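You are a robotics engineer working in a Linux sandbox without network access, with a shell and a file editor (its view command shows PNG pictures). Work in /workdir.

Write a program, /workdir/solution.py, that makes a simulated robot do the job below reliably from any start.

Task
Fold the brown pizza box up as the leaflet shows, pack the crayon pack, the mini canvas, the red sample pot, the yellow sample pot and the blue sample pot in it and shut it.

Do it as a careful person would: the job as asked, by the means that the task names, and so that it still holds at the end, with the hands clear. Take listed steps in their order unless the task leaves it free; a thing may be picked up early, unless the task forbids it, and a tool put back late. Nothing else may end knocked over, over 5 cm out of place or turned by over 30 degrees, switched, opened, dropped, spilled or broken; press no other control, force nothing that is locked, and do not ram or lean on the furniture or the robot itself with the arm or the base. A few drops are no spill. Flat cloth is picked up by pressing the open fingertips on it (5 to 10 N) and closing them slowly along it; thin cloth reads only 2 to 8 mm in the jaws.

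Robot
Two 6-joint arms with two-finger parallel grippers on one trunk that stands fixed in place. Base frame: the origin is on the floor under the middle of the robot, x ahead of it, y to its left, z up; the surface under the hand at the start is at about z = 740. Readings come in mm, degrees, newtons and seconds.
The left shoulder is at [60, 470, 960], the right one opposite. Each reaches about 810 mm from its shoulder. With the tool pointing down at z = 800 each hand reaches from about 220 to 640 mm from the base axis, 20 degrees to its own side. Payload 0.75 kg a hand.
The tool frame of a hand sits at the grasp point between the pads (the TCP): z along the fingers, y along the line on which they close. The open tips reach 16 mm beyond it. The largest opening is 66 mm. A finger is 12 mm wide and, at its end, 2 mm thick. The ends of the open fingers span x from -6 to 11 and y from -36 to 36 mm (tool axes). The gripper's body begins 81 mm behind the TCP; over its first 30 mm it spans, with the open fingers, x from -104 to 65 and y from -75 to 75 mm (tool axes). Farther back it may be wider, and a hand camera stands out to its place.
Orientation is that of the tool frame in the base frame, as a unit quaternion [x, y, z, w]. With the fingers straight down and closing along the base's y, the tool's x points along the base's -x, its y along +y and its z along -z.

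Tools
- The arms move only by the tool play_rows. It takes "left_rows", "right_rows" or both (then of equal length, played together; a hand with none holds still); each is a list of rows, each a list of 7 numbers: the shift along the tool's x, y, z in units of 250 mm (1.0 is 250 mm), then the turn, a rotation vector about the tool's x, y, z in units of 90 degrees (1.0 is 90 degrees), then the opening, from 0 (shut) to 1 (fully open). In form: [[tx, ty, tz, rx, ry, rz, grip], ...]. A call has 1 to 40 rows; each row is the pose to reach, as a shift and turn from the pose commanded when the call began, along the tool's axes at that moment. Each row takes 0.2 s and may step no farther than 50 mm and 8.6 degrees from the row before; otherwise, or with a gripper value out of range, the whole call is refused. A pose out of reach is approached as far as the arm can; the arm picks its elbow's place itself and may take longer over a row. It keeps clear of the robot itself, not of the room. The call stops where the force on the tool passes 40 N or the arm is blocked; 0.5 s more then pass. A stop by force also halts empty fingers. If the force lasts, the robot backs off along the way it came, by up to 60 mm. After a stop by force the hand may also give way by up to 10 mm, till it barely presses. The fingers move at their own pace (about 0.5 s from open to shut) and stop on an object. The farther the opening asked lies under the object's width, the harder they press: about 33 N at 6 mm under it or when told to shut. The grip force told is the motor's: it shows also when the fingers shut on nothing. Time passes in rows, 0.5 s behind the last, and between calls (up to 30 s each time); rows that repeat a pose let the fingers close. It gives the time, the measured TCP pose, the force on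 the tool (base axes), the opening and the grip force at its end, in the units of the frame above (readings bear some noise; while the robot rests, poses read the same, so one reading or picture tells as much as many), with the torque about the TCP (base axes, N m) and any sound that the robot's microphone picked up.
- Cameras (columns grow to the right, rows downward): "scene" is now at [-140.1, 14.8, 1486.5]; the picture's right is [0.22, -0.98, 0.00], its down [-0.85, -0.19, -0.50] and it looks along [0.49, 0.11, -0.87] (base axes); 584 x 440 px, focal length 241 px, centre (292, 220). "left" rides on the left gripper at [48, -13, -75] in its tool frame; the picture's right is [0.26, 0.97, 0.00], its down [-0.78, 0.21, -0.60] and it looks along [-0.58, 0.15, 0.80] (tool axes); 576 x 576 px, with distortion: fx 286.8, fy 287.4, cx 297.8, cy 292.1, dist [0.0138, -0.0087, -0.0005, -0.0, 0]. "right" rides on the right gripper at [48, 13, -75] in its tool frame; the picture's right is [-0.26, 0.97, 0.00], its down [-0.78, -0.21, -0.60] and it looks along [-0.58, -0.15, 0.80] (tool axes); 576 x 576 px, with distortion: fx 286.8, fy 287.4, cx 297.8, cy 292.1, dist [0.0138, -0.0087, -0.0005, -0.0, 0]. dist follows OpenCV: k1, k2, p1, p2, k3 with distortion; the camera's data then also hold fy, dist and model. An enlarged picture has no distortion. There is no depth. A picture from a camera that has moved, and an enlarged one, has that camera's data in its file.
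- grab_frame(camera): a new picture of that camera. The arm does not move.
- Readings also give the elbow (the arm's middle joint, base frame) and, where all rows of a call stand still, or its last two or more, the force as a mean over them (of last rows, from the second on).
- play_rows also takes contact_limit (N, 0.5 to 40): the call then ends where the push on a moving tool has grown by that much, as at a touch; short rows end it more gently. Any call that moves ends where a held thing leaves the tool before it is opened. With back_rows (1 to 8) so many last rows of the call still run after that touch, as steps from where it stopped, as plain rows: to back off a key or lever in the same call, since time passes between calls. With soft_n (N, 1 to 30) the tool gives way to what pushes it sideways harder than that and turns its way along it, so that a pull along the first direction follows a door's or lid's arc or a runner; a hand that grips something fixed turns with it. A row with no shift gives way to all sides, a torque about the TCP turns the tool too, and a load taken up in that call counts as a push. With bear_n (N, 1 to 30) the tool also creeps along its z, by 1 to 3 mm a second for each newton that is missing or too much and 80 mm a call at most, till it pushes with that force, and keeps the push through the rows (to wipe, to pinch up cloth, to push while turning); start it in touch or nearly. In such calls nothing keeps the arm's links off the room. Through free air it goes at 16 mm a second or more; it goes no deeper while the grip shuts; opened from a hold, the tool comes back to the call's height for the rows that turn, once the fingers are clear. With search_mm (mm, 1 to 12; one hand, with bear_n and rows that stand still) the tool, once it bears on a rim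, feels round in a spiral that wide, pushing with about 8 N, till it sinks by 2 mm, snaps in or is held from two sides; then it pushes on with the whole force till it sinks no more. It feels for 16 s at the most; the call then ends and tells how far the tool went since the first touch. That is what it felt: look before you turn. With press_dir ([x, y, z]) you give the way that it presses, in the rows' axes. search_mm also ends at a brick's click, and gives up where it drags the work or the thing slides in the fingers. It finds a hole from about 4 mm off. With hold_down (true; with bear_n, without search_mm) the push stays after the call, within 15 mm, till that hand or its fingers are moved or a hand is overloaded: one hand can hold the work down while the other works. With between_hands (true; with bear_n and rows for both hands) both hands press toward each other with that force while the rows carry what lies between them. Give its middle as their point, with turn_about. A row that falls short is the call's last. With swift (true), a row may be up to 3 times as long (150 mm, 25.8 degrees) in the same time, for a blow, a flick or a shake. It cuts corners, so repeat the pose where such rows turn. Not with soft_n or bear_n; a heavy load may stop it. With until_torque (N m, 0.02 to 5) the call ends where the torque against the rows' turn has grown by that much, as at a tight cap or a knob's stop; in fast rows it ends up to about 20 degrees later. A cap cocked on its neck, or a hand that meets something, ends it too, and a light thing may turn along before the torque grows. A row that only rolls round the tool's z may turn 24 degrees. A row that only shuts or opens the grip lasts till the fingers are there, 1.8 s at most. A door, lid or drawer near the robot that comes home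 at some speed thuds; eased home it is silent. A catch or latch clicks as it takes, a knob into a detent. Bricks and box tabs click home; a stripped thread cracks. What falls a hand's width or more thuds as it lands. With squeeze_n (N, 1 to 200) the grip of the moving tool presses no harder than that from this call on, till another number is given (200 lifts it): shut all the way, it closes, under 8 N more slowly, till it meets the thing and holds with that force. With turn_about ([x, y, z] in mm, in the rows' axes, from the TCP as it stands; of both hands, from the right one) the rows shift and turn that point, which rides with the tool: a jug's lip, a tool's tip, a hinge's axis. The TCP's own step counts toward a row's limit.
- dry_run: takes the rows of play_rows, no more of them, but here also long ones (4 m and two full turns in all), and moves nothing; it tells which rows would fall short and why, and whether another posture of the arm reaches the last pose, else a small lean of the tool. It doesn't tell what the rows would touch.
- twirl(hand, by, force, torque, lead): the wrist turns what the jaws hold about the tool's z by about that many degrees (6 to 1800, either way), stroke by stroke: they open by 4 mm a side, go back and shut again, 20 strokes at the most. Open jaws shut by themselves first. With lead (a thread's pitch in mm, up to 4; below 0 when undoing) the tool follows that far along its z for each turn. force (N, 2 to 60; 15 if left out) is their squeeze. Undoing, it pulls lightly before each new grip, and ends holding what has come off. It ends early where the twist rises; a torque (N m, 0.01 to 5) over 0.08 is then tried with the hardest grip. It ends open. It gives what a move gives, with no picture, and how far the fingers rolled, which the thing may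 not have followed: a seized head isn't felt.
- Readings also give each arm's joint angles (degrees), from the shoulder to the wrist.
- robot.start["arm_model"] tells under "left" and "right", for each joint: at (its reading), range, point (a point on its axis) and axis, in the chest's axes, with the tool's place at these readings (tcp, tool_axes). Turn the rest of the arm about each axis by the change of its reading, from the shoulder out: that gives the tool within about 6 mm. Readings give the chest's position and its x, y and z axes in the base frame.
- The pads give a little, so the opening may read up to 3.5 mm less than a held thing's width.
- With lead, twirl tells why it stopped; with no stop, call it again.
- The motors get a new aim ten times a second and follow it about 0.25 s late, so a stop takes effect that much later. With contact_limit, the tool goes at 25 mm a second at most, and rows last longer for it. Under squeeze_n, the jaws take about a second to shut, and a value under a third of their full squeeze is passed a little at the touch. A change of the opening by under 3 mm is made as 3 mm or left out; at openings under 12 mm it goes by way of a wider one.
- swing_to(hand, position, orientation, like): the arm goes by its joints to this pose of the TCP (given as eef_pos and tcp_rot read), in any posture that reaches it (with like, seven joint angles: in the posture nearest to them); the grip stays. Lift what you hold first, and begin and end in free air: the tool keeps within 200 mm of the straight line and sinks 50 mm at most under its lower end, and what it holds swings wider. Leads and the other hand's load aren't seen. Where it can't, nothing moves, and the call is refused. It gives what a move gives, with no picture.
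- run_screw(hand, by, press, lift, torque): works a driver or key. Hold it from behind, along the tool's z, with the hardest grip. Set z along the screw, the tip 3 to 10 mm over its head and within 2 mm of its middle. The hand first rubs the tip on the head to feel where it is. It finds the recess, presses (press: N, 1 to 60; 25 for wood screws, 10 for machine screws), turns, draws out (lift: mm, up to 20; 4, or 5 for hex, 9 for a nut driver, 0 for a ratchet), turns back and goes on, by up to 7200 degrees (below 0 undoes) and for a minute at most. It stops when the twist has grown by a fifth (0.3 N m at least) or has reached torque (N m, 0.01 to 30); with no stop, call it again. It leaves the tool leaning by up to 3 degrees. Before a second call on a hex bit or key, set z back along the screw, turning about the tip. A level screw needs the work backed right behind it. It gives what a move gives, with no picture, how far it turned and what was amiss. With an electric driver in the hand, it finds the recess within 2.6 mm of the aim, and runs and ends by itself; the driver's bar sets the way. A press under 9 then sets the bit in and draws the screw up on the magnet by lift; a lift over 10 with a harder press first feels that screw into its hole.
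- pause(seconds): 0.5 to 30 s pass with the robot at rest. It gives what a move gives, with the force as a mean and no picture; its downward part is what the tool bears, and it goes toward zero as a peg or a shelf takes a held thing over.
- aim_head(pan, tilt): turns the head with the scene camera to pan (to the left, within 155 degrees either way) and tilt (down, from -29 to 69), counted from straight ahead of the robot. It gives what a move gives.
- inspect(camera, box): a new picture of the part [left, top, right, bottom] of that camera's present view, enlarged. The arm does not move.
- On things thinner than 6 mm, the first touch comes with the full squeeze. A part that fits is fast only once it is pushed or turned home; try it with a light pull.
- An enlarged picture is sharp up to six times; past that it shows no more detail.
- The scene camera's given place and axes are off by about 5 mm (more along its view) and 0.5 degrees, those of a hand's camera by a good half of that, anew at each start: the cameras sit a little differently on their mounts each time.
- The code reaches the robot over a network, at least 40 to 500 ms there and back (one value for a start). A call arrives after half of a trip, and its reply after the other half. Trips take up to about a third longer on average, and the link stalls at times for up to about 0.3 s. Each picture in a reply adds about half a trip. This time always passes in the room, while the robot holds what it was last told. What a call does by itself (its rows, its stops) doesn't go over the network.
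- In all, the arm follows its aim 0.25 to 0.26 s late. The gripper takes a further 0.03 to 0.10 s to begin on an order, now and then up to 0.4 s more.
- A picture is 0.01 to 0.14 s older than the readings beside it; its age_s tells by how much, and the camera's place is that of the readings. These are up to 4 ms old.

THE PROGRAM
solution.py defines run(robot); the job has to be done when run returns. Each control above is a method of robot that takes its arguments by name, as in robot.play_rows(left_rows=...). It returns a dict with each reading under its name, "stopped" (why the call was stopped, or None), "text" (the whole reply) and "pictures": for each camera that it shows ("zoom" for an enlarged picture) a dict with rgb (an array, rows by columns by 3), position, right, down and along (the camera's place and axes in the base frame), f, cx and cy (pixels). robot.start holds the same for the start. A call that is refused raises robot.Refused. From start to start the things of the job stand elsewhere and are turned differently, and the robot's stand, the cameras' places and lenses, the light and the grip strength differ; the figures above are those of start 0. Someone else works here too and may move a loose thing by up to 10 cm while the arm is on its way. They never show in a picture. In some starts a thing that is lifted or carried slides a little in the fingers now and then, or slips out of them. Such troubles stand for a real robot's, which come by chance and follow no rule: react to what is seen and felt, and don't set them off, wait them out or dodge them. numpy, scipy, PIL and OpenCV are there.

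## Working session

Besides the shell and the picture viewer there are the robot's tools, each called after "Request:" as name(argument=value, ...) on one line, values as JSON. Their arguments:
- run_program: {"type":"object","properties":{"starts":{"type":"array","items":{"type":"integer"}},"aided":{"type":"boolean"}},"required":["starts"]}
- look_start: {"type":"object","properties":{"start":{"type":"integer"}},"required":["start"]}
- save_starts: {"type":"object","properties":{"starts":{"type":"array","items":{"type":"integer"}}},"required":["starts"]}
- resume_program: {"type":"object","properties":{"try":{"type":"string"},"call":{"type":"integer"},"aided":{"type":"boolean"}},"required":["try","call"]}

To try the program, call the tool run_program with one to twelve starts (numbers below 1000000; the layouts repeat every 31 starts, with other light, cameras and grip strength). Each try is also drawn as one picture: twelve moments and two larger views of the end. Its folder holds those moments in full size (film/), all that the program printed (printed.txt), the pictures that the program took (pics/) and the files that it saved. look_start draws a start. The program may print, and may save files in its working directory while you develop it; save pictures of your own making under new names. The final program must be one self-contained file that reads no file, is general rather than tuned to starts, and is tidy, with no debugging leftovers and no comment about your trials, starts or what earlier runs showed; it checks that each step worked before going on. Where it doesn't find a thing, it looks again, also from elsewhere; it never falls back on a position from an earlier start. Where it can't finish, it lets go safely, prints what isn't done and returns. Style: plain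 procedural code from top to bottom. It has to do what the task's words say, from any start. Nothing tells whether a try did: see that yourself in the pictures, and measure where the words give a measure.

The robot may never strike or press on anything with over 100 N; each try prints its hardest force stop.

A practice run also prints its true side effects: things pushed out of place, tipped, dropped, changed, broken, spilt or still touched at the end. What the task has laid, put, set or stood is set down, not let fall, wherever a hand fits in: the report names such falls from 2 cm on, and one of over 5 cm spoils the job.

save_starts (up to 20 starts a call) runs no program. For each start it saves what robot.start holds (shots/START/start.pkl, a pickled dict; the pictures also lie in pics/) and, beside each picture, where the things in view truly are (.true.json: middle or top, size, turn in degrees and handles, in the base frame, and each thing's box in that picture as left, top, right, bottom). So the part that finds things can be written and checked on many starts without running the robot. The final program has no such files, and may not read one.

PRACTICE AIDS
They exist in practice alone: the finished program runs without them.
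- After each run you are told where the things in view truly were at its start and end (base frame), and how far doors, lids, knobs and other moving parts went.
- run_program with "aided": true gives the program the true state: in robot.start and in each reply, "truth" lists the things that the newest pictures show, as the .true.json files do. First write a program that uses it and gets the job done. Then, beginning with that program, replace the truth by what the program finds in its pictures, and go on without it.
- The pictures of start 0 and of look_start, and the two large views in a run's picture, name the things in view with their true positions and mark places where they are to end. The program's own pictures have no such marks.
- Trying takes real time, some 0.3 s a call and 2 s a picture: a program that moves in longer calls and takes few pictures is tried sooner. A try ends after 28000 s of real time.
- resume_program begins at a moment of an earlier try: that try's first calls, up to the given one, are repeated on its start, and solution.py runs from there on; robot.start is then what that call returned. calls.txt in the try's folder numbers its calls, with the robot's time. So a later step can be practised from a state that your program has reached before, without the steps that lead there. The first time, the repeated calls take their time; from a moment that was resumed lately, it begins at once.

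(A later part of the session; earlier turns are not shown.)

```bash
cd /workdir; cat src/c_see.py
```

```text
# ---------------------------------------------------------------- the card

CARD = 1.6
NEAR, FAR = -1, 1
END = {NEAR: 'near', FAR: 'far'}


def mirrored(half):
    return half + [(-u, v) for u, v in half[::-1]]


def card_panels():
    """Each panel's parent, a point on its crease, the way it leads off and its outline, all in the flat blank."""
    panels = {
        'base': (None, None, None, mirrored([(91, -94.6), (91, 94.6)])),
        'front': ('base', (0, -94.6), (0, -1), mirrored([(90.5, -146.6), (90.5, -94.6)])),
        'top': ('front', (0, -146.6), (0, -1), mirrored([(89, -151.5), (89, -146.6)])),
        'inner': ('top', (0, -151.5), (0, -1),
                  mirrored([(32.5, -201), (34.5, -203), (65.5, -203), (67.5, -201), (85, -201), (88, -151.5)])),
        'back': ('base', (0, 94.6), (0, 1), mirrored([(90.5, 94.6), (90.5, 146.6)])),
        'lid': ('back', (0, 146.6), (0, 1), mirrored([(87.5, 146.6), (87.5, 328.8)])),
        'flap': ('lid', (0, 328.8), (0, 1), mirrored([(82.5, 328.8), (71.5, 373)]))}
    for s, end in END.items():
        def own(outline):
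            return [(s * u, v) for u, v in outline][::s]
        panels[end + ' side'] = ('base', (91 * s, 0), (s, 0), own([(91, -92.2), (142.3, -92.2), (142.3, 92.2), (91, 92.2)]))
        panels[end + ' front ear'] = (end + ' side', (0, -92.2), (0, -1),
                                      own([(92.5, -92.2), (92.5, -150.5), (131, -150.5), (141, -131), (141, -92.2)]))
        panels[end + ' back ear'] = (end + ' side', (0, 92.2), (0, 1),
                                     own([(92.5, 92.2), (141, 92.2), (141, 128.5), (131, 148), (92.5, 148)]))
        panels[end + ' wing'] = ('lid', (87.5 * s, 0), (s, 0),
                                 own([(87.5, 149), (96, 152), (105, 159), (114, 170), (123, 184), (131.5, 201),
                                      (131.5, 306.5), (87.5, 323.5)]))
    return panels


PANELS = card_panels()


def rim_points(outline, step=4.):
    """Points along an outline, and the outward direction at each."""
    points, outward = [], []
    corners = np.c_[outline, np.zeros(len(outline))]
    for a, b in zip(corners, np.roll(corners, -1, 0)):
        length = norm(b - a)
        if length > 7:
            for t in np.linspace(2.5, length - 2.5, int(length / step)):
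                points.append(a + (b - a) * t / length)
                outward.append(np.cross(b - a, UP) / length)
    return np.array(points), np.array(outward)


RIMS = {name: rim_points(panel[3]) for name, panel in PANELS.items()}
OWNER = np.concatenate([[name] * len(RIMS[name][0]) for name in PANELS])
BOUNDS = {name: ConvexHull(panel[3]).equations for name, panel in PANELS.items()}


def with_children(names):
    family = list(names)
    for name, panel in PANELS.items():
        if panel[0] in family:
            family.append(name)
    return family


def placements(box):
    """Axes and origin that take each panel from the flat blank to its place. The box is a dict of its
    x, y and yaw and of the angles of its creases."""
    placed = {'base': (rz(box['yaw']), vec(box['x'], box['y'], TABLE + CARD / 2))}
    for name, (parent, point, way, _) in list(PANELS.items())[1:]:
        R, t = placed[parent]
        if box.get(name):
            bend, point = turn(vec(way[1], -way[0], 0) * box[name]), vec(*point, 0)
            R, t = R @ bend, t + R @ (point - bend @ point)
        placed[name] = R, t
    return placed


def at_box(point):
    box = S['box']
    return rz(box['yaw']) @ vec(*point) + [box['x'], box['y'], TABLE]


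def in_box(points):
    box = S['box']
    return (points - [box['x'], box['y'], TABLE]) @ rz(box['yaw'])


def card_shapes(box, names=PANELS):
    placed = placements(box)
    return [np.array(PANELS[n][3]) @ placed[n][0][:, :2].T + placed[n][1] for n in names]


# ---------------------------------------------------------------- pictures

DECK = (175., 836.)


def block(xs, ys, zs):
    return np.array([(x, y, z) for x in xs for y in ys for z in zs], float)


BODY = [block((-24, 26), (-77, 77), (-72, -102)), block((20, 66), (-28, 28), (-68, -96)),
        block((-112, -20), (-28, 28), (-88, -142)), block((-38, 38), (-36, 36), (-100, -230))]
FINGER = np.r_[block((-4, 10), (0, 3), (16,)), block((-27, 32), (2, 26), (-46,)), block((-22, 24), (3, 29), (-75,))]


def hand_shapes(p, R, width):
    """Convex pieces that hold the two fingers and the gripper's body."""
    fingers = [(FINGER + [0, width / 2, 0]) * [1, s, 1] for s in (-1, 1)]
    return [piece @ R.T + p for piece in fingers + BODY]


def arm_shapes(hand, q, width):
    points, axes, p, R = chain(hand, q)
    ball = np.r_[26 * block((-1, 1), (-1, 1), (-1, 1)), 45 * np.eye(3), -45 * np.eye(3)]
    return hand_shapes(p, R, width) + [np.r_[a + ball, b + ball] for a, b in ((points[0], points[2]), (points[2], points[3]))]


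def colour_of(picture):
    """The picture as a pinhole camera takes it, and that camera's matrix."""
    K = np.array([[picture['f'], 0, picture['cx']], [0, picture.get('fy', picture['f']), picture['cy']], [0, 0, 1]])
    rgb = np.asarray(picture['rgb'], np.float32)
    if 'dist' in picture:
        maps = cv2.initUndistortRectifyMap(K, np.asarray(picture['dist'], float), None, K, rgb.shape[1::-1], cv2.CV_32FC1)
        rgb = cv2.remap(rgb, *maps, cv2.INTER_LINEAR, borderMode=cv2.BORDER_REPLICATE)
    return cv2.GaussianBlur(rgb, (0, 0), 0.8), K


def view_of(camera, picture):
    rgb, K = colour_of(picture)
    U, _, V = np.linalg.svd(np.c_[picture['right'], picture['down'], picture['along']])
    view = dict(camera=camera, rgb=rgb, K=K, brown=(rgb[..., 0] - rgb[..., 2]) / (rgb.sum(2) + 30), light=rgb.mean(2),
                given=(U @ V, np.array(picture['position'], float)),
                joints={h: read_joints(h) for h in HANDS}, width={h: opening(h) for h in HANDS})
    if camera in HANDS:
        p, R = forward(camera, view['joints'][camera])
        view['given'] = R.T @ view['given'][0], R.T @ (view['given'][1] - p)
    locate(view, S['offset'], S['mount'])
    view['hidden'] = hidden_in(view)
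    return view


def locate(view, offset, mount):
    """Put the view's camera where the calibration has it."""
    camera = view['camera']
    R, t = view['given']
    R, t = R @ turn(mount[camera][:3]), t + mount[camera][3:]
    if camera in HANDS:
        p, Q = forward(camera, view['joints'][camera] + offset[camera])
        R, t = Q @ R, p + Q @ t
    view['R'], view['t'] = R, t


def project(view, points):
    local = (points - view['t']) @ view['R']
    return (local / np.maximum(local[..., 2:], 1e-3)) @ view['K'][:2].T


def rays_through(view, pixels):
    return np.c_[pixels, np.ones(len(pixels))] @ np.linalg.inv(view['K']).T @ view['R'].T


def on_level(view, pixels, z):
    """Where the rays through these pixels meet a level plane."""
    rays = rays_through(view, pixels)
    return view['t'] + rays * (z - view['t'][2]) / np.minimum(rays[:, 2:], -1e-3)


def paint(view, shapes, solid=False, shrink=1):
    """Mask of flat outlines, or of the hulls of point sets."""
    rows, columns = view['light'].shape
    mask = np.zeros((rows // shrink, columns // shrink), np.uint8)
    for shape in shapes:
        depth = (shape - view['t']) @ view['R'][:, 2] - 8
        if depth.min() < 0:
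            count = len(shape)
            pairs = [(i, j) for i in range(count) for j in range(count)] if solid else [(i, (i + 1) % count) for i in range(count)]
            kept = []
            for i, j in pairs:
                if depth[i] >= 0:
                    kept.append(shape[i])
                if depth[i] * depth[j] < 0:
                    kept.append(shape[i] + (shape[j] - shape[i]) * depth[i] / (depth[i] - depth[j]))
            if not kept:
                continue
            shape = np.array(kept)
        outline = np.round(((project(view, shape) + 0.5) / shrink - 0.5) * 8).astype(np.int32)
        cv2.fillPoly(mask, [cv2.convexHull(outline) if solid else outline], 1, shift=3)
    return mask


def hidden_in(view):
    """Where the robot's own parts may hide the table."""
    shapes = [block((-100, DECK[0]), (-700, 700), (DECK[1], DECK[1] - 30))]
    for h in HANDS:
        pieces = arm_shapes(h, view['joints'][h] + S['offset'][h], view['width'][h])
        shapes += pieces[:2] if h == view['camera'] else pieces
    size = 17 if view['camera'] in HANDS else int(view['K'][0, 0] / 130) * 2 + 3
    return cv2.dilate(paint(view, shapes, True), np.ones((size, size), np.uint8))


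def sample(image, pixels, outside=None):
    x, y = pixels[..., 0].astype(np.float32), pixels[..., 1].astype(np.float32)
    if outside is None:
        return cv2.remap(image, x, y, cv2.INTER_LINEAR, borderMode=cv2.BORDER_REPLICATE)
    return cv2.remap(image, x, y, cv2.INTER_NEAREST, borderMode=cv2.BORDER_CONSTANT, borderValue=outside)


def rim_in_place(box):
    """The rim points of all panels, with the outward direction and the panel's normal at each."""
    placed = placements(box)
    points = np.concatenate([RIMS[n][0] @ R.T + t for n, (R, t) in placed.items()])
    outward = np.concatenate([RIMS[n][1] @ R.T for n, (R, t) in placed.items()])
    normal = np.concatenate([np.tile(R[:, 2], (len(RIMS[n][0]), 1)) for n, (R, t) in placed.items()])
    return points + 0.3 * outward, outward, normal


def first_hit(view, box, pixels):
    """Depth and normal of the nearest panel behind each pixel."""
    rays = rays_through(view, pixels)
    depth, normal = np.full(len(rays), np.inf), np.zeros((len(rays), 3))
    for name, (R, t) in placements(box).items():
        eye, way = (view['t'] - t) @ R, rays @ R
        far = -eye[2] / (way[:, 2] + 1e-12)
        flat = eye[:2] + far[:, None] * way[:, :2]
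        hit = (far > 0) & (far < depth) & (flat @ BOUNDS[name][:, :2].T < -BOUNDS[name][:, 2]).all(1)
        depth[hit], normal[hit] = far[hit], R[:, 2]
    return depth, normal


def edge_profiles(view, box, reach):
    """For each rim point that should show as an edge, how much of an edge the picture has across it, up to
    reach pixels to either side. Against the table the card is browner; against itself it is shaded differently."""
    points, outward, normal = rim_in_place(box)
    at = project(view, points)
    along = project(view, points + 0.3 * np.cross(normal, outward)) - at
    length = norm(along, axis=1)
    across = along[:, ::-1] * [1, -1] / (length[:, None] + 1e-9)
    across *= np.sign(((project(view, points + 0.3 * outward) - at) * across).sum(1))[:, None]
    shift = normal * CARD / 2 * np.sign(((project(view, points + normal) - at) * across).sum(1))[:, None]
    at = project(view, points + shift)
    around = at[:, None] + across[:, None] * vec(0, 3, 6, -3)[:, None]
    own_depth = (points - view['t']) @ view['R'][:, 2]
    index = np.flatnonzero((sample(view['hidden'], around, 1) == 0).all(1) & (own_depth > 30))
    depth, behind = first_hit(view, box, around[index].reshape(-1, 2))
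    depth, behind = depth.reshape(-1, 4), behind.reshape(-1, 4, 3)
    outline = np.isinf(depth[:, 1:3]).all(1)
    inner = np.isfinite(depth[:, 1:3]).all(1) & (abs((behind[:, 1] * behind[:, 3]).sum(1)) < 0.9)
    shows = (depth[:, 0] > own_depth[index] - 4) & np.isfinite(depth[:, 3]) & (outline | inner)
    index, outline = index[shows], outline[shows]
    steps = np.arange(-reach - 1.5, reach + 1.6, 0.5)
    strength = np.zeros((len(index), len(steps) - 6))
    if len(index):
        line = at[index, None] + across[index, None] * steps[:, None]
        brown, light, hidden = sample(view['brown'], line), sample(view['light'], line), sample(view['hidden'], line, 1)
        browner = (brown[:, :-6] - brown[:, 6:]) * (light[:, 6:] > 0.6 * light[:, :-6]) / 0.07
        shaded = abs(np.log((light[:, :-6] + 5) / (light[:, 6:] + 5))) / 0.2
        strength = np.where(outline[:, None], browner, shaded) * (hidden[:, :-6] + hidden[:, 6:] == 0)
    return dict(index=index, outline=outline, shift=shift[index], at=at[index], across=across[index],
                span=np.minimum(length[index] * 13, 6), steps=steps[3:-3], strength=strength)


def match_edges(view, box, reach, among=None):
    """Find the card's edges near the expected ones. Gives the rim points' numbers, their shifts to the face that
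    makes the edge, the pixels found and the directions searched, scaled by their weight."""
    e = edge_profiles(view, box, reach)
    wanted = np.ones(len(e['index']), bool) if among is None else among[e['index']]
    view['expected'] = (wanted & e['outline']).sum()
    strength = e['strength']
    best, peak = strength.argmax(1), strength.max(1)
    weight = np.clip(strength - 0.6 * peak[:, None], 0, None) * (abs(np.arange(len(e['steps'])) - best[:, None]) < 5)
    found = e['at'] + e['across'] * ((weight * e['steps']).sum(1) / (weight.sum(1) + 1e-9))[:, None]
    good = wanted & (peak > 0.5)
    return e['index'][good], e['shift'][good], found[good], (e['across'] * np.where(e['outline'], 1, 0.4)[:, None])[good]


def misfit(view, points, match):
    index, shift, found, across = match
    return ((project(view, points[index] + shift) - found) * across).sum(1)


def solve(residuals, x, prior, spread, scale, rounds=3):
    """Robust least squares with a prior. Gives the solution, its covariance and the residuals."""
    x = np.array(x, float)
    for k in range(rounds):
        r = residuals(x)
        if k == 0:
            J = np.array([(residuals(x + step) - r) / 0.01 for step in 0.01 * np.eye(len(x))]).T
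        weight = 1 / (1 + (r / scale) ** 2) ** 2 / (2 * scale) ** 2
        information = J.T @ (J * weight[:, None]) + np.diag(1 / spread ** 2)
        x -= np.linalg.solve(information, J.T @ (weight * r) + (x - prior) / spread ** 2)
    return x, np.linalg.inv(information), residuals(x)


GRID = 4.
GRID_X, GRID_Y = np.arange(-150, 1100, GRID), np.arange(-650, 1100, GRID)
POSE = ('x', 'y', 'yaw')


def from_above(view, image, xs, ys, z=TABLE):
    """The picture laid out on a level plane, and where that plane is seen."""
    points = np.stack(np.meshgrid(xs, ys, [z], indexing='ij'), -1)[:, :, 0]
    pixels = project(view, points)
    return sample(image, pixels), sample(view['hidden'], pixels, 1) == 0


def slopes(image):
    return np.dstack(np.gradient(image)).astype(np.float32)


def search_card(view, box, turns, within=2000., blur=1.5):
    """The box moved and turned to where its silhouette fits the brown edges best."""
    brown, seen = from_above(view, view['brown'], GRID_X, GRID_Y)
    edges = slopes(cv2.GaussianBlur(brown, (0, 0), 0.8))
    strength = norm(edges, axis=2, keepdims=True)
    edges *= np.minimum(strength, 0.025) / (strength + 1e-6) * cv2.erode(seen.astype(np.uint8), np.ones((5, 5), np.uint8))[..., None]
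    best = -1, box
    for extra in turns:
        turned = dict(box, yaw=box['yaw'] + extra)
        shadows = [view['t'][:2] + (s - view['t'])[:, :2] * (TABLE - view['t'][2]) / (s - view['t'])[:, 2:] for s in card_shapes(turned)]
        low = np.concatenate(shadows).min(0) - 20
        mask = np.zeros(((np.concatenate(shadows).max(0) + 20 - low) / GRID).astype(int), np.uint8)
        for shadow in shadows:
            cv2.fillPoly(mask, [np.round((shadow - low)[:, ::-1] / GRID * 8).astype(np.int32)], 1, shift=3)
        score = cv2.matchTemplate(edges, slopes(cv2.GaussianBlur(mask.astype(np.float32), (0, 0), blur)), cv2.TM_CCORR)
        dx, dy = GRID_X[:score.shape[0]] - low[0], GRID_Y[:score.shape[1]] - low[1]
        score *= np.hypot(dx[:, None], dy) < within
        i, j = np.unravel_index(score.argmax(), score.shape)
        if score[i, j] > best[0]:
            best = score[i, j], dict(turned, x=box['x'] + dx[i], y=box['y'] + dy[j])
    return best[1]


def match_freely(view, box, reaches):
    """Match the outline while the camera may be anywhere near its place. Gives the match, or None if it is poor."""
    R, t = view['R'], view['t']
    points = rim_in_place(box)[0]
    middle = vec(box['x'], box['y'], TABLE)

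    def residuals(x):
        view['R'], view['t'] = turn(x[:3]) @ R, middle + turn(x[:3]) @ (t - middle) + x[3:]
        return misfit(view, points, match)
    x = np.zeros(6)
    for reach in reaches:
        match = match_edges(view, box, reach)
        if len(match[0]) < 30:
            break
        x, _, r = solve(residuals, x, 0 * x, vec(3, 3, 3, 15, 15, 15), max(0.5, reach / 4))
    view['R'], view['t'] = R, t
    if len(match[0]) < 30 or (abs(r) < 0.8).sum() < max(50, 0.55 * view['expected']):
        return None
    return [part[abs(r) < 1] for part in match]


def grab(camera):
    return view_of(camera, call('grab_frame', camera=camera)['pictures'][camera])


def enlarge(points, margin=25.):
    """An enlarged picture from the scene camera that shows these points."""
    whole = S['whole']
    locate(whole, S['offset'], S['mount'])
    pixels = project(whole, (np.asarray(points)[:, None] + block((-margin, margin), (-margin, margin), (0,))).reshape(-1, 3))
    size = vec(*whole['light'].shape[::-1])
    span = size * np.clip((np.ptp(pixels, axis=0) / size).max(), 1 / 6, 1)
    low = np.clip((pixels.min(0) + pixels.max(0) - span) / 2, 0, size - span)
    reply = call('inspect', camera='scene', box=[int(round(a)) for a in (*low, *(low + span))])
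    return view_of('scene', reply['pictures']['zoom'])


def fit_box(views, box, spreads, reaches, among=None):
    """Fit the box's figures named in spreads. Gives the box, the share of its outline found and how sure the fit is."""
    names = list(spreads)
    prior = vec(*[box.get(n, 0.) for n in names])

    def residuals(x):
        points = rim_in_place(dict(box, **dict(zip(names, x))))[0]
        return np.concatenate([misfit(view, points, match) for view, match in zip(views, matches)])
    x = prior
    for reach in reaches:
        box = dict(box, **dict(zip(names, x)))
        matches = [match_edges(view, box, reach * (1 if view['camera'] == 'scene' else 1.5), among) for view in views]
        x, covariance, r = solve(residuals, x, prior, vec(*spreads.values()), max(0.8, reach / 3))
    on_outline = np.concatenate([norm(match[3], axis=1) > 0.7 for match in matches])
    share = (on_outline & (abs(r) < 2)).sum() / max(30, sum(view['expected'] for view in views))
    return dict(box, **dict(zip(names, x))), share, np.sqrt(np.diag(covariance))


def agreement(views, box):
    total = 0
    for view in views:
        e = edge_profiles(view, box, 1.5 if view['camera'] == 'scene' else 3)
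        total += (e['span'] * (np.clip(e['strength'].max(1), 0, 1) - np.where(e['outline'], 0.55, 0.4))).sum()
    return total


def measure_box(views, box, loose, stray):
    if stray:
        box = search_card(views[0], box, range(-int(4 + stray / 6), int(5 + stray / 6), 2), stray, 0.8)
    place = dict(x=10., y=10., yaw=3.)
    box = fit_box(views, box, place, (8, 5, 3), ~np.isin(OWNER, with_children(loose)))[0]
    for name in loose * min(2, len(loose)):
        box[name] = max(np.arange(0, 125, 2.5), key=lambda angle: agreement(views, dict(box, **{name: angle})))
    bent = {name: 2. for name in PANELS if box.get(name)}
    return fit_box(views, box, dict(place, **bent), (4, 3, 3))
```

```bash
cd /workdir; cat src/d_things.py src/e_clear.py src/f_look.py src/dbg.py
```

```text
# ---------------------------------------------------------------- the things, the leaflet and the table

GREY, GREEN, TEAL, CARDBOARD = (0, 0), (-0.35, -0.1), (-0.9, 0.05), (0.25, -0.35)
RED, ORANGE, YELLOW, BLUE, VIOLET = (0.7, 0.05), (0.45, -0.4), (0.15, -0.7), (-0.25, 0.6), (0.15, 0.55)
STRIPES = [(x - 3.2, x + 3.2, -39, 17, hue) for x, hue in
           zip(np.linspace(-17, 17, 6), (RED, ORANGE, YELLOW, (-0.5, -0.3), BLUE, VIOLET))]
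THINGS = {
    'crayon pack': dict(size=(50, 92, 17), look=(50, 92, GREEN, STRIPES)),
    'mini canvas': dict(size=(51, 76, 16), look=(57, 82, GREY, [
        (-25.5, 25.5, -38, 38, (0.55, -0.35)), (-25.5, 25.5, -18, -2, (-0.55, 0)), (-25.5, 25.5, -2, 24, (0.2, -0.55))])),
    'red sample pot': dict(size=(34, 34, 19), look=(30, 30, GREY, [(10.7, RED)])),
    'yellow sample pot': dict(size=(34, 34, 19), look=(30, 30, GREY, [(10.7, YELLOW)])),
    'blue sample pot': dict(size=(34, 34, 19), look=(30, 30, GREY, [(10.7, BLUE)]))}
LEAFLET = dict(size=(180, 420, 265), lean=0.53, drawn_at=45.,
               look=(110, 400, GREY, [(-40, 40, -137, -69, CARDBOARD), (-30, 30, 62, 144, CARDBOARD)]))


def is_round(name):
    return 'pot' in name


def print_of(look, cell):
    """Hues (log red over green, log blue over green) of a print: a ground with discs and rectangles on it."""
    width, length, ground, patches = look
    x, y = [(np.arange(4 * round(size / cell)) - 2 * round(size / cell) + 0.5) * cell / 4 for size in (width, length)]
    x, y = np.meshgrid(x, y, indexing='ij')
    hues = np.tile(np.float32(ground), x.shape + (1,))
    for *shape, hue in patches:
        hues[np.hypot(x, y) < shape[0] if len(shape) == 1 else (x > shape[0]) & (x < shape[1]) & (y > shape[2]) & (y < shape[3])] = hue
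    return cv2.GaussianBlur(cv2.resize(hues, None, fx=0.25, fy=0.25, interpolation=cv2.INTER_AREA), (0, 0), 0.7)


def find_print(view, look, z, middle, within, turns, cell, allowed=None):
    """Where on a level plane the picture is most like a print. Gives the likeness, the place and the turn."""
    if 'hues' not in view:
        logs = np.log(view['rgb'] + 12)
        view['hues'] = np.dstack([logs[..., 0] - logs[..., 1], logs[..., 2] - logs[..., 1]])
    wanted = print_of(look, cell)
    count = int(within / cell)
    xs, ys = [(np.arange(size + 2 * count) - count - (size - 1) / 2) * cell for size in wanted.shape[:2]]
    grid = np.stack(np.meshgrid(xs, ys, [0.], indexing='ij'), -1)[:, :, 0]
    shifts = np.stack(np.meshgrid(*[np.arange(-count, count + 1) * cell] * 2, [0.], indexing='ij'), -1)[:, :, 0]
    origin, best = vec(middle[0], middle[1], z), (0., vec(*middle[:2]), 0.)
    for yaw in turns:
        pixels = project(view, grid @ rz(yaw).T + origin)
        hues = sample(view['hues'], pixels, 0) if cell > 2.5 else sample(view['hues'], pixels)
        hues[sample(view['hidden'], pixels, 1) > 0] = 0
        score = cv2.matchTemplate(hues, wanted, cv2.TM_CCOEFF_NORMED)
        score *= np.clip(cv2.matchTemplate(hues, wanted, cv2.TM_CCOEFF) / wanted.var((0, 1)).sum() / wanted[..., 0].size / 0.12, 0, 1)
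        places = shifts @ rz(yaw).T + origin
        if allowed:
            score *= allowed(places)
        i, j = np.unravel_index(score.argmax(), score.shape)
        if score[i, j] > best[0]:
            best = float(score[i, j]), places[i, j, :2], float(yaw)
    return best


def distance_to(name, place, points):
    """How far level points lie outside a thing that stands at this place."""
    local = (points[..., :2] - place[:2]) @ rz(place[2])[:2, :2]
    half = vec(*THINGS[name]['size'][:2]) / 2
    if is_round(name):
        return norm(local, axis=-1) - half[0]
    beyond = abs(local) - half
    return norm(np.maximum(beyond, 0), axis=-1) + np.minimum(beyond.max(-1), 0)


def spot(view, name, middle, within, lift=0., others=()):
    """A thing's x, y and turn, or None if it is not seen within that distance of the middle."""
    look, z = THINGS[name]['look'], TABLE + THINGS[name]['size'][2] + lift

    def allowed(places):
        return np.all([distance_to(other, place, places) > 8 for other, place in others], axis=0)
    turns = [0.] if is_round(name) else np.arange(0, 360, 10.)
    score, at, yaw = find_print(view, look, z, middle, within, turns, 2 if is_round(name) else 3, allowed if others else None)
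    for step, cell in ((2.5, 1.5), (0.7, 0.6)):
        score, at, yaw = find_print(view, look, z, at, 3 * cell, [0.] if is_round(name) else yaw + step * np.arange(-3, 4), cell)
    log('spot', view['camera'], name, score, at, yaw)
    return vec(*at, yaw) if score > (0.8 if is_round(name) else 0.7) else None


def find_leaflet(view):
    """The middle of the leaflet's foot and its turn, from the two drawings in its bottom row."""
    z = TABLE + LEAFLET['drawn_at']
    score, at, yaw = find_print(view, LEAFLET['look'], z, (650, 200), 330, np.arange(-16, 17, 2.), 4)
    score, at, yaw = find_print(view, LEAFLET['look'], z, at, 8, yaw + np.arange(-2, 2.1, 0.5), 2)
    log('leaflet', score)
    return vec(*(at - rz(yaw)[:2, 0] * LEAFLET['drawn_at'] * LEAFLET['lean']), yaw + 1.5) if score > 0.6 else None


def find_table(view):
    """The table's near edge (x) and right edge (y), or the limit of what is seen of it."""
    def edge(light, seen, positions, default):
        step = np.where(seen[4:] & seen[:-4], np.log((light[4:] + 5) / (light[:-4] + 5)), 0)
        step = np.percentile(step, 65, axis=1)
        return positions[2:-2][step.argmax()] if step.max() > 0.3 else default
    xs, ys = np.arange(250, 600, 2.), np.arange(-600, S['box']['y'] - 100, 2.)
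    light, seen = from_above(view, view['light'], xs, ys)
    right = edge(light.T, seen.T, ys, -400.)
    xs, ys = np.arange(150, S['box']['x'], 2.), np.arange(right + 10, right + 800, 4.)
    light, seen = from_above(view, view['light'], xs, ys)
    return max(edge(light, seen, xs, 0.), xs[(seen.mean(1) > 0.4).argmax()] - 8), right


# ---------------------------------------------------------------- keeping clear

PARK = {'left': (vec(290, 560, 990), DOWN), 'right': (vec(290, -450, 990), DOWN)}


def skin(piece, step):
    """Points all over the surface of a convex piece."""
    points = []
    for a, b, c in piece[ConvexHull(piece, qhull_options='QJ').simplices]:
        n = int(2 * max(norm(b - a), norm(c - a), norm(c - b)) / step) + 1
        points += [a + (b - a) * i / n + (c - a) * j / n for i in range(n + 1) for j in range(n + 1 - i)]
    points = np.array(points)
    return np.r_[piece, points[np.unique(np.round(points / step), axis=0, return_index=True)[1]]]


def solid_of(name):
    width, length, height = THINGS[name]['size']
    if is_round(name):
        return np.array([rz(a) @ vec(width / 2, 0, z) for a in range(0, 360, 20) for z in (0, height)])
    return block((-width / 2, width / 2), (-length / 2, length / 2), (0, height))


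BODY_SKIN = np.concatenate([skin(piece, 20) for piece in BODY])
FINGER_SKIN = skin(FINGER, 7)
THING_SKIN = {name: skin(solid_of(name), 5) for name in THINGS}
PANEL_SKIN = {name: np.r_[RIMS[name][0], skin(np.c_[panel[3], np.zeros(len(panel[3]))], 12)] for name, panel in PANELS.items()}


def hand_points(p, R, width):
    finger = FINGER_SKIN + [0, width / 2, 0]
    return np.r_[finger, finger * [1, -1, 1], BODY_SKIN] @ R.T + p


def arm_points(hand, q, width):
    points, axes, p, R = chain(hand, q)
    forearm = np.linspace(points[2], points[3], 9)[:, None] + 42 * np.r_[np.eye(3), -np.eye(3)]
    return np.r_[hand_points(p, R, width), forearm.reshape(-1, 3)]


def thing_points(name, place):
    return THING_SKIN[name] @ rz(place[2]).T + [place[0], place[1], TABLE]


def obstacles(hand, but=None):
    """What stands up from the table and may be moved: card, things and the other arm."""
    other = HANDS[hand == 'left']
    points = [arm_points(other, S['aim'][other], S['grip'][other])]
    points += [thing_points(name, place) for name, place in S['things'].items() if name != but]
    if 'box' in S:
        points += [PANEL_SKIN[name] @ R.T + t for name, (R, t) in placements(S['box']).items()]
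    points = np.concatenate(points)
    return cKDTree(points[points[:, 2] > TABLE + 5])


def off_leaflet(points):
    if S['leaflet'] is None:
        return np.full(len(points), 99.)
    depth, width, height = LEAFLET['size']
    x, y, z = ((points - [*S['leaflet'][:2], TABLE]) @ rz(S['leaflet'][2])).T
    return np.max([(LEAFLET['lean'] * z - x) / np.hypot(1, LEAFLET['lean']), abs(y) - width / 2, z - height, x - depth], 0)


def off_deck(points):
    return np.maximum(points[:, 0] - DECK[0], points[:, 2] - DECK[1])


def clearance(points, tree, enough=40.):
    """The least distance from the points to the loose obstacles, the leaflet and the robot's deck."""
    return min(tree.query(points, distance_upper_bound=enough)[0].min(), off_leaflet(points).min(), off_deck(points).min(), enough)


def leg(hand, q0, q1):
    """Joint angles, a row apart, that take the TCP along a straight line if they can."""
    p0, p1 = forward(hand, q0)[0], forward(hand, q1)[0]
    count = 4
    while True:
        shares = np.arange(count + 1)[:, None] / count
        track = list(q0 + shares * (q1 - q0))
        straight = [inverse(hand, p0 + t * (p1 - p0), forward(hand, q)[1]) for t, q in zip(shares, track)]
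        if all(joint_room(q) > 0 and abs(q - plain).max() < 30 for q, plain in zip(straight, track)):
            track = straight
        poses = [forward(hand, q) for q in track]
        stride = max(max(norm(b[0] - a[0]) / 40, norm(turn_of(a[1].T @ b[1])) / 7) for a, b in zip(poses, poses[1:]))
        if stride <= 1:
            return [0.7 * track[0] + 0.3 * track[1]] + track[1:]
        count = int(count * stride) + 1


def travel(hand, p, R, grip=None, *_):
    """Go to a pose in free air by the lowest way that keeps clear of everything."""
    grip = S['grip'][hand] if grip is None else grip
    tree, start, goal = obstacles(hand), S['aim'][hand], inverse(hand, p, R)
    if joint_room(goal) < 0:
        raise Hitch('a place is out of the %s arm\'s reach' % hand)

    def room(q):
        points = arm_points(hand, q, max(grip, S['grip'][hand]))
        if S['load'] is not None:
            at, axes = forward(hand, q)
            points = np.r_[points, S['load'] @ axes.T + at]
        return min(clearance(points, tree), points[:, 2].min() - TABLE)
    need, ends, best = min(25, room(start), room(goal)) - 3, (forward(hand, start), (p, R)), (-np.inf, None)
    for rise, back in [(None, 0)] + [(rise, back) for rise in (0, 40, 90, 150, 220) for back in (0, 80)]:
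        stations = [start, goal]
        if rise is not None:
            level = max(at[2] for at, _ in ends) + rise
            stations[1:1] = [inverse(hand, vec(*at[:2], level) - back * unit((at - shoulder(hand)) * [1, 1, 0]), axes) for at, axes in ends]
        if min(map(joint_room, stations[1:])) < 0:
            continue
        track = [q for a, b in zip(stations, stations[1:]) if abs(a - b).max() > 0.01 or rise is None for q in leg(hand, a, b)]
        least = min(room(q) for a, b in zip([start] + track, track) for q in (b, (a + b) / 2)) if track else -np.inf
        if least > best[0]:
            best = least, track
        if least >= need:
            break
    log('  travel', hand, rise, back, len(best[1]), 'need', need, 'got', best[0]) if best[0] < max(need, 8) or (rise or 0) > 40 else None
    if best[0] < min(need, 6):
        raise Hitch('there is no clear way for the %s hand' % hand)
    S['pinned'].pop(hand, None)
    play({hand: [(q, grip, np.zeros(3)) for q in best[1]]})


def lift_off(hand):
    """Take the push off, loosen the fingers and rise clear."""
    S['pinned'].pop(hand, None)
    p, R = pose(hand)
    rise = min(80, TABLE + 150 - p[2])
    if rise > 0:
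        grip = max(S['grip'][hand], opening(hand) + 12 * (opening(hand) > 1.5))
        back = np.clip(5 - reach_left(hand, p + rise * UP, R), 0, 30) * unit((shoulder(hand) - p) * [1, 1, 0])
        move(hand, (p + UP, R), (p + 3 * UP, R, grip), (p + 3 * UP, R), (p + rise * UP + back, R), step=16, squeeze_n=200)


def park(hand):
    if norm(aim(hand)[0] - PARK[hand][0]) > 30:
        lift_off(hand)
        travel(hand, *PARK[hand], 66)


# ---------------------------------------------------------------- finding the blank, calibration

def find_blank():
    """Find the flat blank with the scene camera. Gives an enlarged view of it."""
    for attempt in range(3):
        S['whole'] = grab('scene')
        S['box'] = search_card(S['whole'], dict(x=400., y=100., yaw=0.), range(-180, 180, 4))
        view = enlarge(np.concatenate(card_shapes(S['box'])))
        S['box'] = search_card(view, S['box'], range(-4, 5), 25, 0.8)
        view['match'] = match_freely(view, S['box'], (10, 6, 3, 3))
        if view['match']:
            return view
        call('aim_head', pan=30 * attempt - 15, tilt=52)
    raise GiveUp('the flat box is not to be seen')


def find_room():
    """Find the leaflet and the table's edges."""
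    for attempt in range(3):
        view = enlarge(block((230, 760), (-400, 800), (TABLE,)), 20 * attempt)
        S['table'], S['leaflet'] = find_table(view), find_leaflet(view)
        log('room', S['table'], S['leaflet'])
        if S['leaflet'] is not None:
            return
    raise GiveUp('the leaflet is not to be seen')


def viewpoints(hand):
    """Poses, as unlike each other as may be, from which the hand's camera sees much of the blank."""
    random, tree, found = np.random.default_rng(0), obstacles(hand), []
    for _ in range(3000):
        p = vec(random.uniform(280, 480), S['box']['y'] + random.uniform(-350, 300), TABLE + random.uniform(130, 260))
        target = at_box((random.uniform(-60, 60), random.uniform(-80, 200), 0))
        R = frame(target - p, rz(random.uniform(0, 360)) @ U) @ ry(15)
        q = inverse(hand, p, R)
        if joint_room(q) > 10 and reach_left(hand, p, R) > 0 and q[4] > 15 and abs(q[3]) < 60 and abs(q[5]) < 125 and R[2, 2] < -0.6:
            points = arm_points(hand, q, 66)
            if points[:, 2].min() > TABLE + 95 and clearance(points, tree, 50) == 50:
                found.append(q)
        if len(found) == 80:
            break
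    chosen = found[:1]
    while len(chosen) < min(12, len(found)):
        chosen.append(max(found, key=lambda q: min(norm((q - c) * [2, 2, 2, 1, 1, 0.6]) for c in chosen)))
    return sorted(chosen[:8], key=lambda q: q[5]) + chosen[8:]


def match_from_hand(view):
    """Match the blank in a picture from a hand whose pose may be far off."""
    box = S['box']
    seen = search_card(view, box, range(-10, 11, 2), 70, 2.5)
    swing = rz(box['yaw'] - seen['yaw'])
    view['R'], view['t'] = swing @ view['R'], swing @ (view['t'] - [seen['x'], seen['y'], 0]) + [box['x'], box['y'], 0]
    view['match'] = match_freely(view, box, (20, 14, 9, 6, 3, 3))
    return view['match']


def adjust(views):
    """Fit the blank's place, the cameras' mounts and the joints' offsets to all views at once."""
    cameras = ('scene',) + HANDS

    def unpack(x):
        return dict(zip(POSE, x)), dict(zip(HANDS, x[3:15].reshape(2, 6))), dict(zip(cameras, x[15:].reshape(3, 6)))

    def residuals(x):
        box, offset, mount = unpack(x)
        points = rim_in_place(box)[0]
        for view in views:
            locate(view, offset, mount)
        return np.concatenate([misfit(view, points, view['match']) * (3 if view['camera'] == 'scene' else 1) for view in views])
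    x = np.concatenate([[S['box'][k] for k in POSE]] + [S['offset'][h] for h in HANDS] + [S['mount'][c] for c in cameras])
    prior = np.r_[x[:3], np.zeros(30)]
    spread = np.r_[50, 50, 10, [2.] * 12, [0.4] * 3, [5.] * 3, ([0.25] * 3 + [3.] * 3) * 2]
    for scale in (30, 5, 2, 1.5):
        x, _, r = solve(residuals, x, prior, spread, scale, 2)
    before = S['offset']
    S['box'], S['offset'], S['mount'] = unpack(x)
    for h in HANDS:
        S['aim'][h] = S['aim'][h] + S['offset'][h] - before[h]
    return np.median(abs(r))


def calibrate():
    """Learn where the hands and cameras truly are from pictures of the flat blank."""
    views = [find_blank()]
    find_room()
    for hand in HANDS:
        good = 0
        for q in viewpoints(hand):
            travel(hand, *forward(hand, q))
            view = grab(hand)
            if match_from_hand(view):
                views.append(view)
                good += 1
                if good in (1, 3):
                    adjust(views)
            log('view', hand, view['expected'], view['match'] and len(view['match'][0]))
            if good == 8:
                break
        park(hand)
        if good < 4:
            raise Hitch('the %s camera does not show the flat box where it was' % hand)
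    error = adjust(views)
    last = enlarge(np.concatenate(card_shapes(S['box'])))
    still = (abs(misfit(last, rim_in_place(S['box'])[0], match_edges(last, S['box'], 4))) < 1).sum() / max(1, last['expected'])
    log('calibrated', error, still, S['box'], S['offset'], S['mount'])
    if error > 1.2 or still < 0.7:
        raise Hitch('the cameras do not agree on where the box lies')
    find_room()


# ---------------------------------------------------------------- looking at the work

def observe(*loose, hand=None):
    """Measure the box's place and the angles of the loose creases anew. Gives how far the box has moved."""
    before = S['box']
    for attempt in range(3):
        views = [enlarge(np.concatenate(card_shapes(before)), 25 + 60 * attempt)] + ([grab(hand)] if hand else [])
        for stray in (0, 30, 140):
            box, share, _ = measure_box(views, before, loose, stray)
            note(before, box, loose, share, stray)
            if share > 0.55:
                S['box'] = box
                return max(np.hypot(box['x'] - before['x'], box['y'] - before['y']), 3 * abs(box['yaw'] - before['yaw']))
        if attempt:
            for h in HANDS:
                park(h)
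            hand = None
    raise GiveUp('the box is not to be made out')


def lookouts():
    """Poses from which the hands' cameras look over the table, part by part."""
    for hand, ys in (('right', (-220, -20)), ('left', (180, 400))):
        for y in ys:
            for x in (330, 450):
                ahead = unit((vec(x, y, 0) - shoulder(hand)) * [1, 1, 0])
                yield hand, vec(x, y, TABLE + 210) - 90 * ahead, frame(-UP, np.cross(UP, ahead))


def seek(names):
    """Find things with the scene camera, and what it does not show with the hands' cameras."""
    def look_in(view, middle, within):
        for name in names:
            if name not in S['things']:
                place = spot(view, name, middle, within, 0, list(S['things'].items()))
                if place is not None:
                    S['things'][name] = place
        return all(name in S['things'] for name in names)
    if not names:
        return
    for name in names:
        S['things'].pop(name, None)
    for y in S['table'][1] + vec(230, 650):
        if look_in(enlarge([vec(470, y, TABLE)], 250), (470, y), 270):
            return
    for hand, p, R in lookouts():
        park(HANDS[hand == 'left'])
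        lift_off(hand)
        travel(hand, p, R, 66)
        if look_in(grab(hand), p - 90 * R[:, 0], 230):
            return
    raise GiveUp('the %s is not to be seen' % ' and the '.join(name for name in names if name not in S['things']))


import pickle, builtins, time
np.set_printoptions(precision=1, suppress=True, linewidth=250)
_LOG = []
def _f(x):
    if isinstance(x, dict): return '{' + ' '.join(f'{k}={_f(v)}' for k, v in x.items()) + '}'
    if isinstance(x, (tuple, list)): return '(' + ' '.join(str(_f(v)) for v in x) + ')'
    if isinstance(x, float): return round(float(x), 2 if abs(x) < 2 else 1)
    if isinstance(x, np.ndarray): return '[' + ' '.join(f'{v:.1f}' for v in x.ravel()) + ']'
    return x
def log(*a):
    if not _LOG: _LOG.append(open('log.txt', 'a'))
    builtins.print(f"#{S.get('calls',0)} {S['now']['time_s']:.0f}s", *[_f(x) for x in a], file=_LOG[0], flush=True)
TRUE = {'front': 'front wall', 'top': 'wall top', 'inner': 'inner wall', 'back': 'back wall', 'lid': 'lid', 'flap': 'lid flap'}
for _e, _t in (('near', 'left'), ('far', 'right')):
    TRUE.update({_e + ' side': _t + ' side', _e + ' front ear': _t + ' front ear', _e + ' back ear': _t + ' back ear', _e + ' wing': _t + ' lid wing'})
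def hook(name, r):
    S['calls'] = S.get('calls', 0) + 1
    if r.get('truth'):
        S['truth'] = {t['name'].replace('brown pizza box', 'box'): t for t in r['truth']}
        S.setdefault('all', {}).update(S['truth'])
    if r.get('stopped'): log('  STOP', r['stopped'][:110])
    for l in r.get('text', '').split('\n'):
        if any(w in l for w in ('sound', 'heard', 'out of reach', 'click', 'thud', 'kept', 'short')): log('  >>', l[:200])
    for c, pic in (r.get('pictures') or {}).items():
        if name:
            pic = dict(pic, rgb=cv2.imencode('.jpg', np.asarray(pic['rgb'], np.uint8), [1, 96])[1])
            pickle.dump(dict(pic=pic, r={k: v for k, v in S['now'].items() if k not in ('pictures', 'truth')}, truth=S.get('truth'), all=S.get('all'),
                             S={k: v for k, v in S.items() if k not in ('robot', 'now', 'whole', 'truth', 'all')}), open(f"v{S['calls']:04d}_{c}.pkl", 'wb'))
def st(h, tag=''):
    p, R = pose(h); a, A = aim(h); r = S['now']
    log(' ', tag, h[0], 'err', p - a, 'tipz', p[2] + 16 * R[2, 2] - TABLE, 'F', np.array(r[h + '_ft_force']), 'g', r[h + '_grip_width'])
def note(before, box, loose, share, stray):
    T = S.get('all', {}); b = T.get('box'); true = lambda n: T.get('box ' + TRUE[n], {}).get('now')
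    log('  see', vec(box['x'], box['y'], box['yaw']), 'share', share, 'stray' * bool(stray), b and vec(box['x'] - b['centre'][0], box['y'] - b['centre'][1], box['yaw'] - b['yaw']),
        {n: (float(box.get(n, 0)), true(n)) for n in TRUE if n in loose or true(n) is not None and abs(true(n) - box.get(n, 0)) > 5})
```

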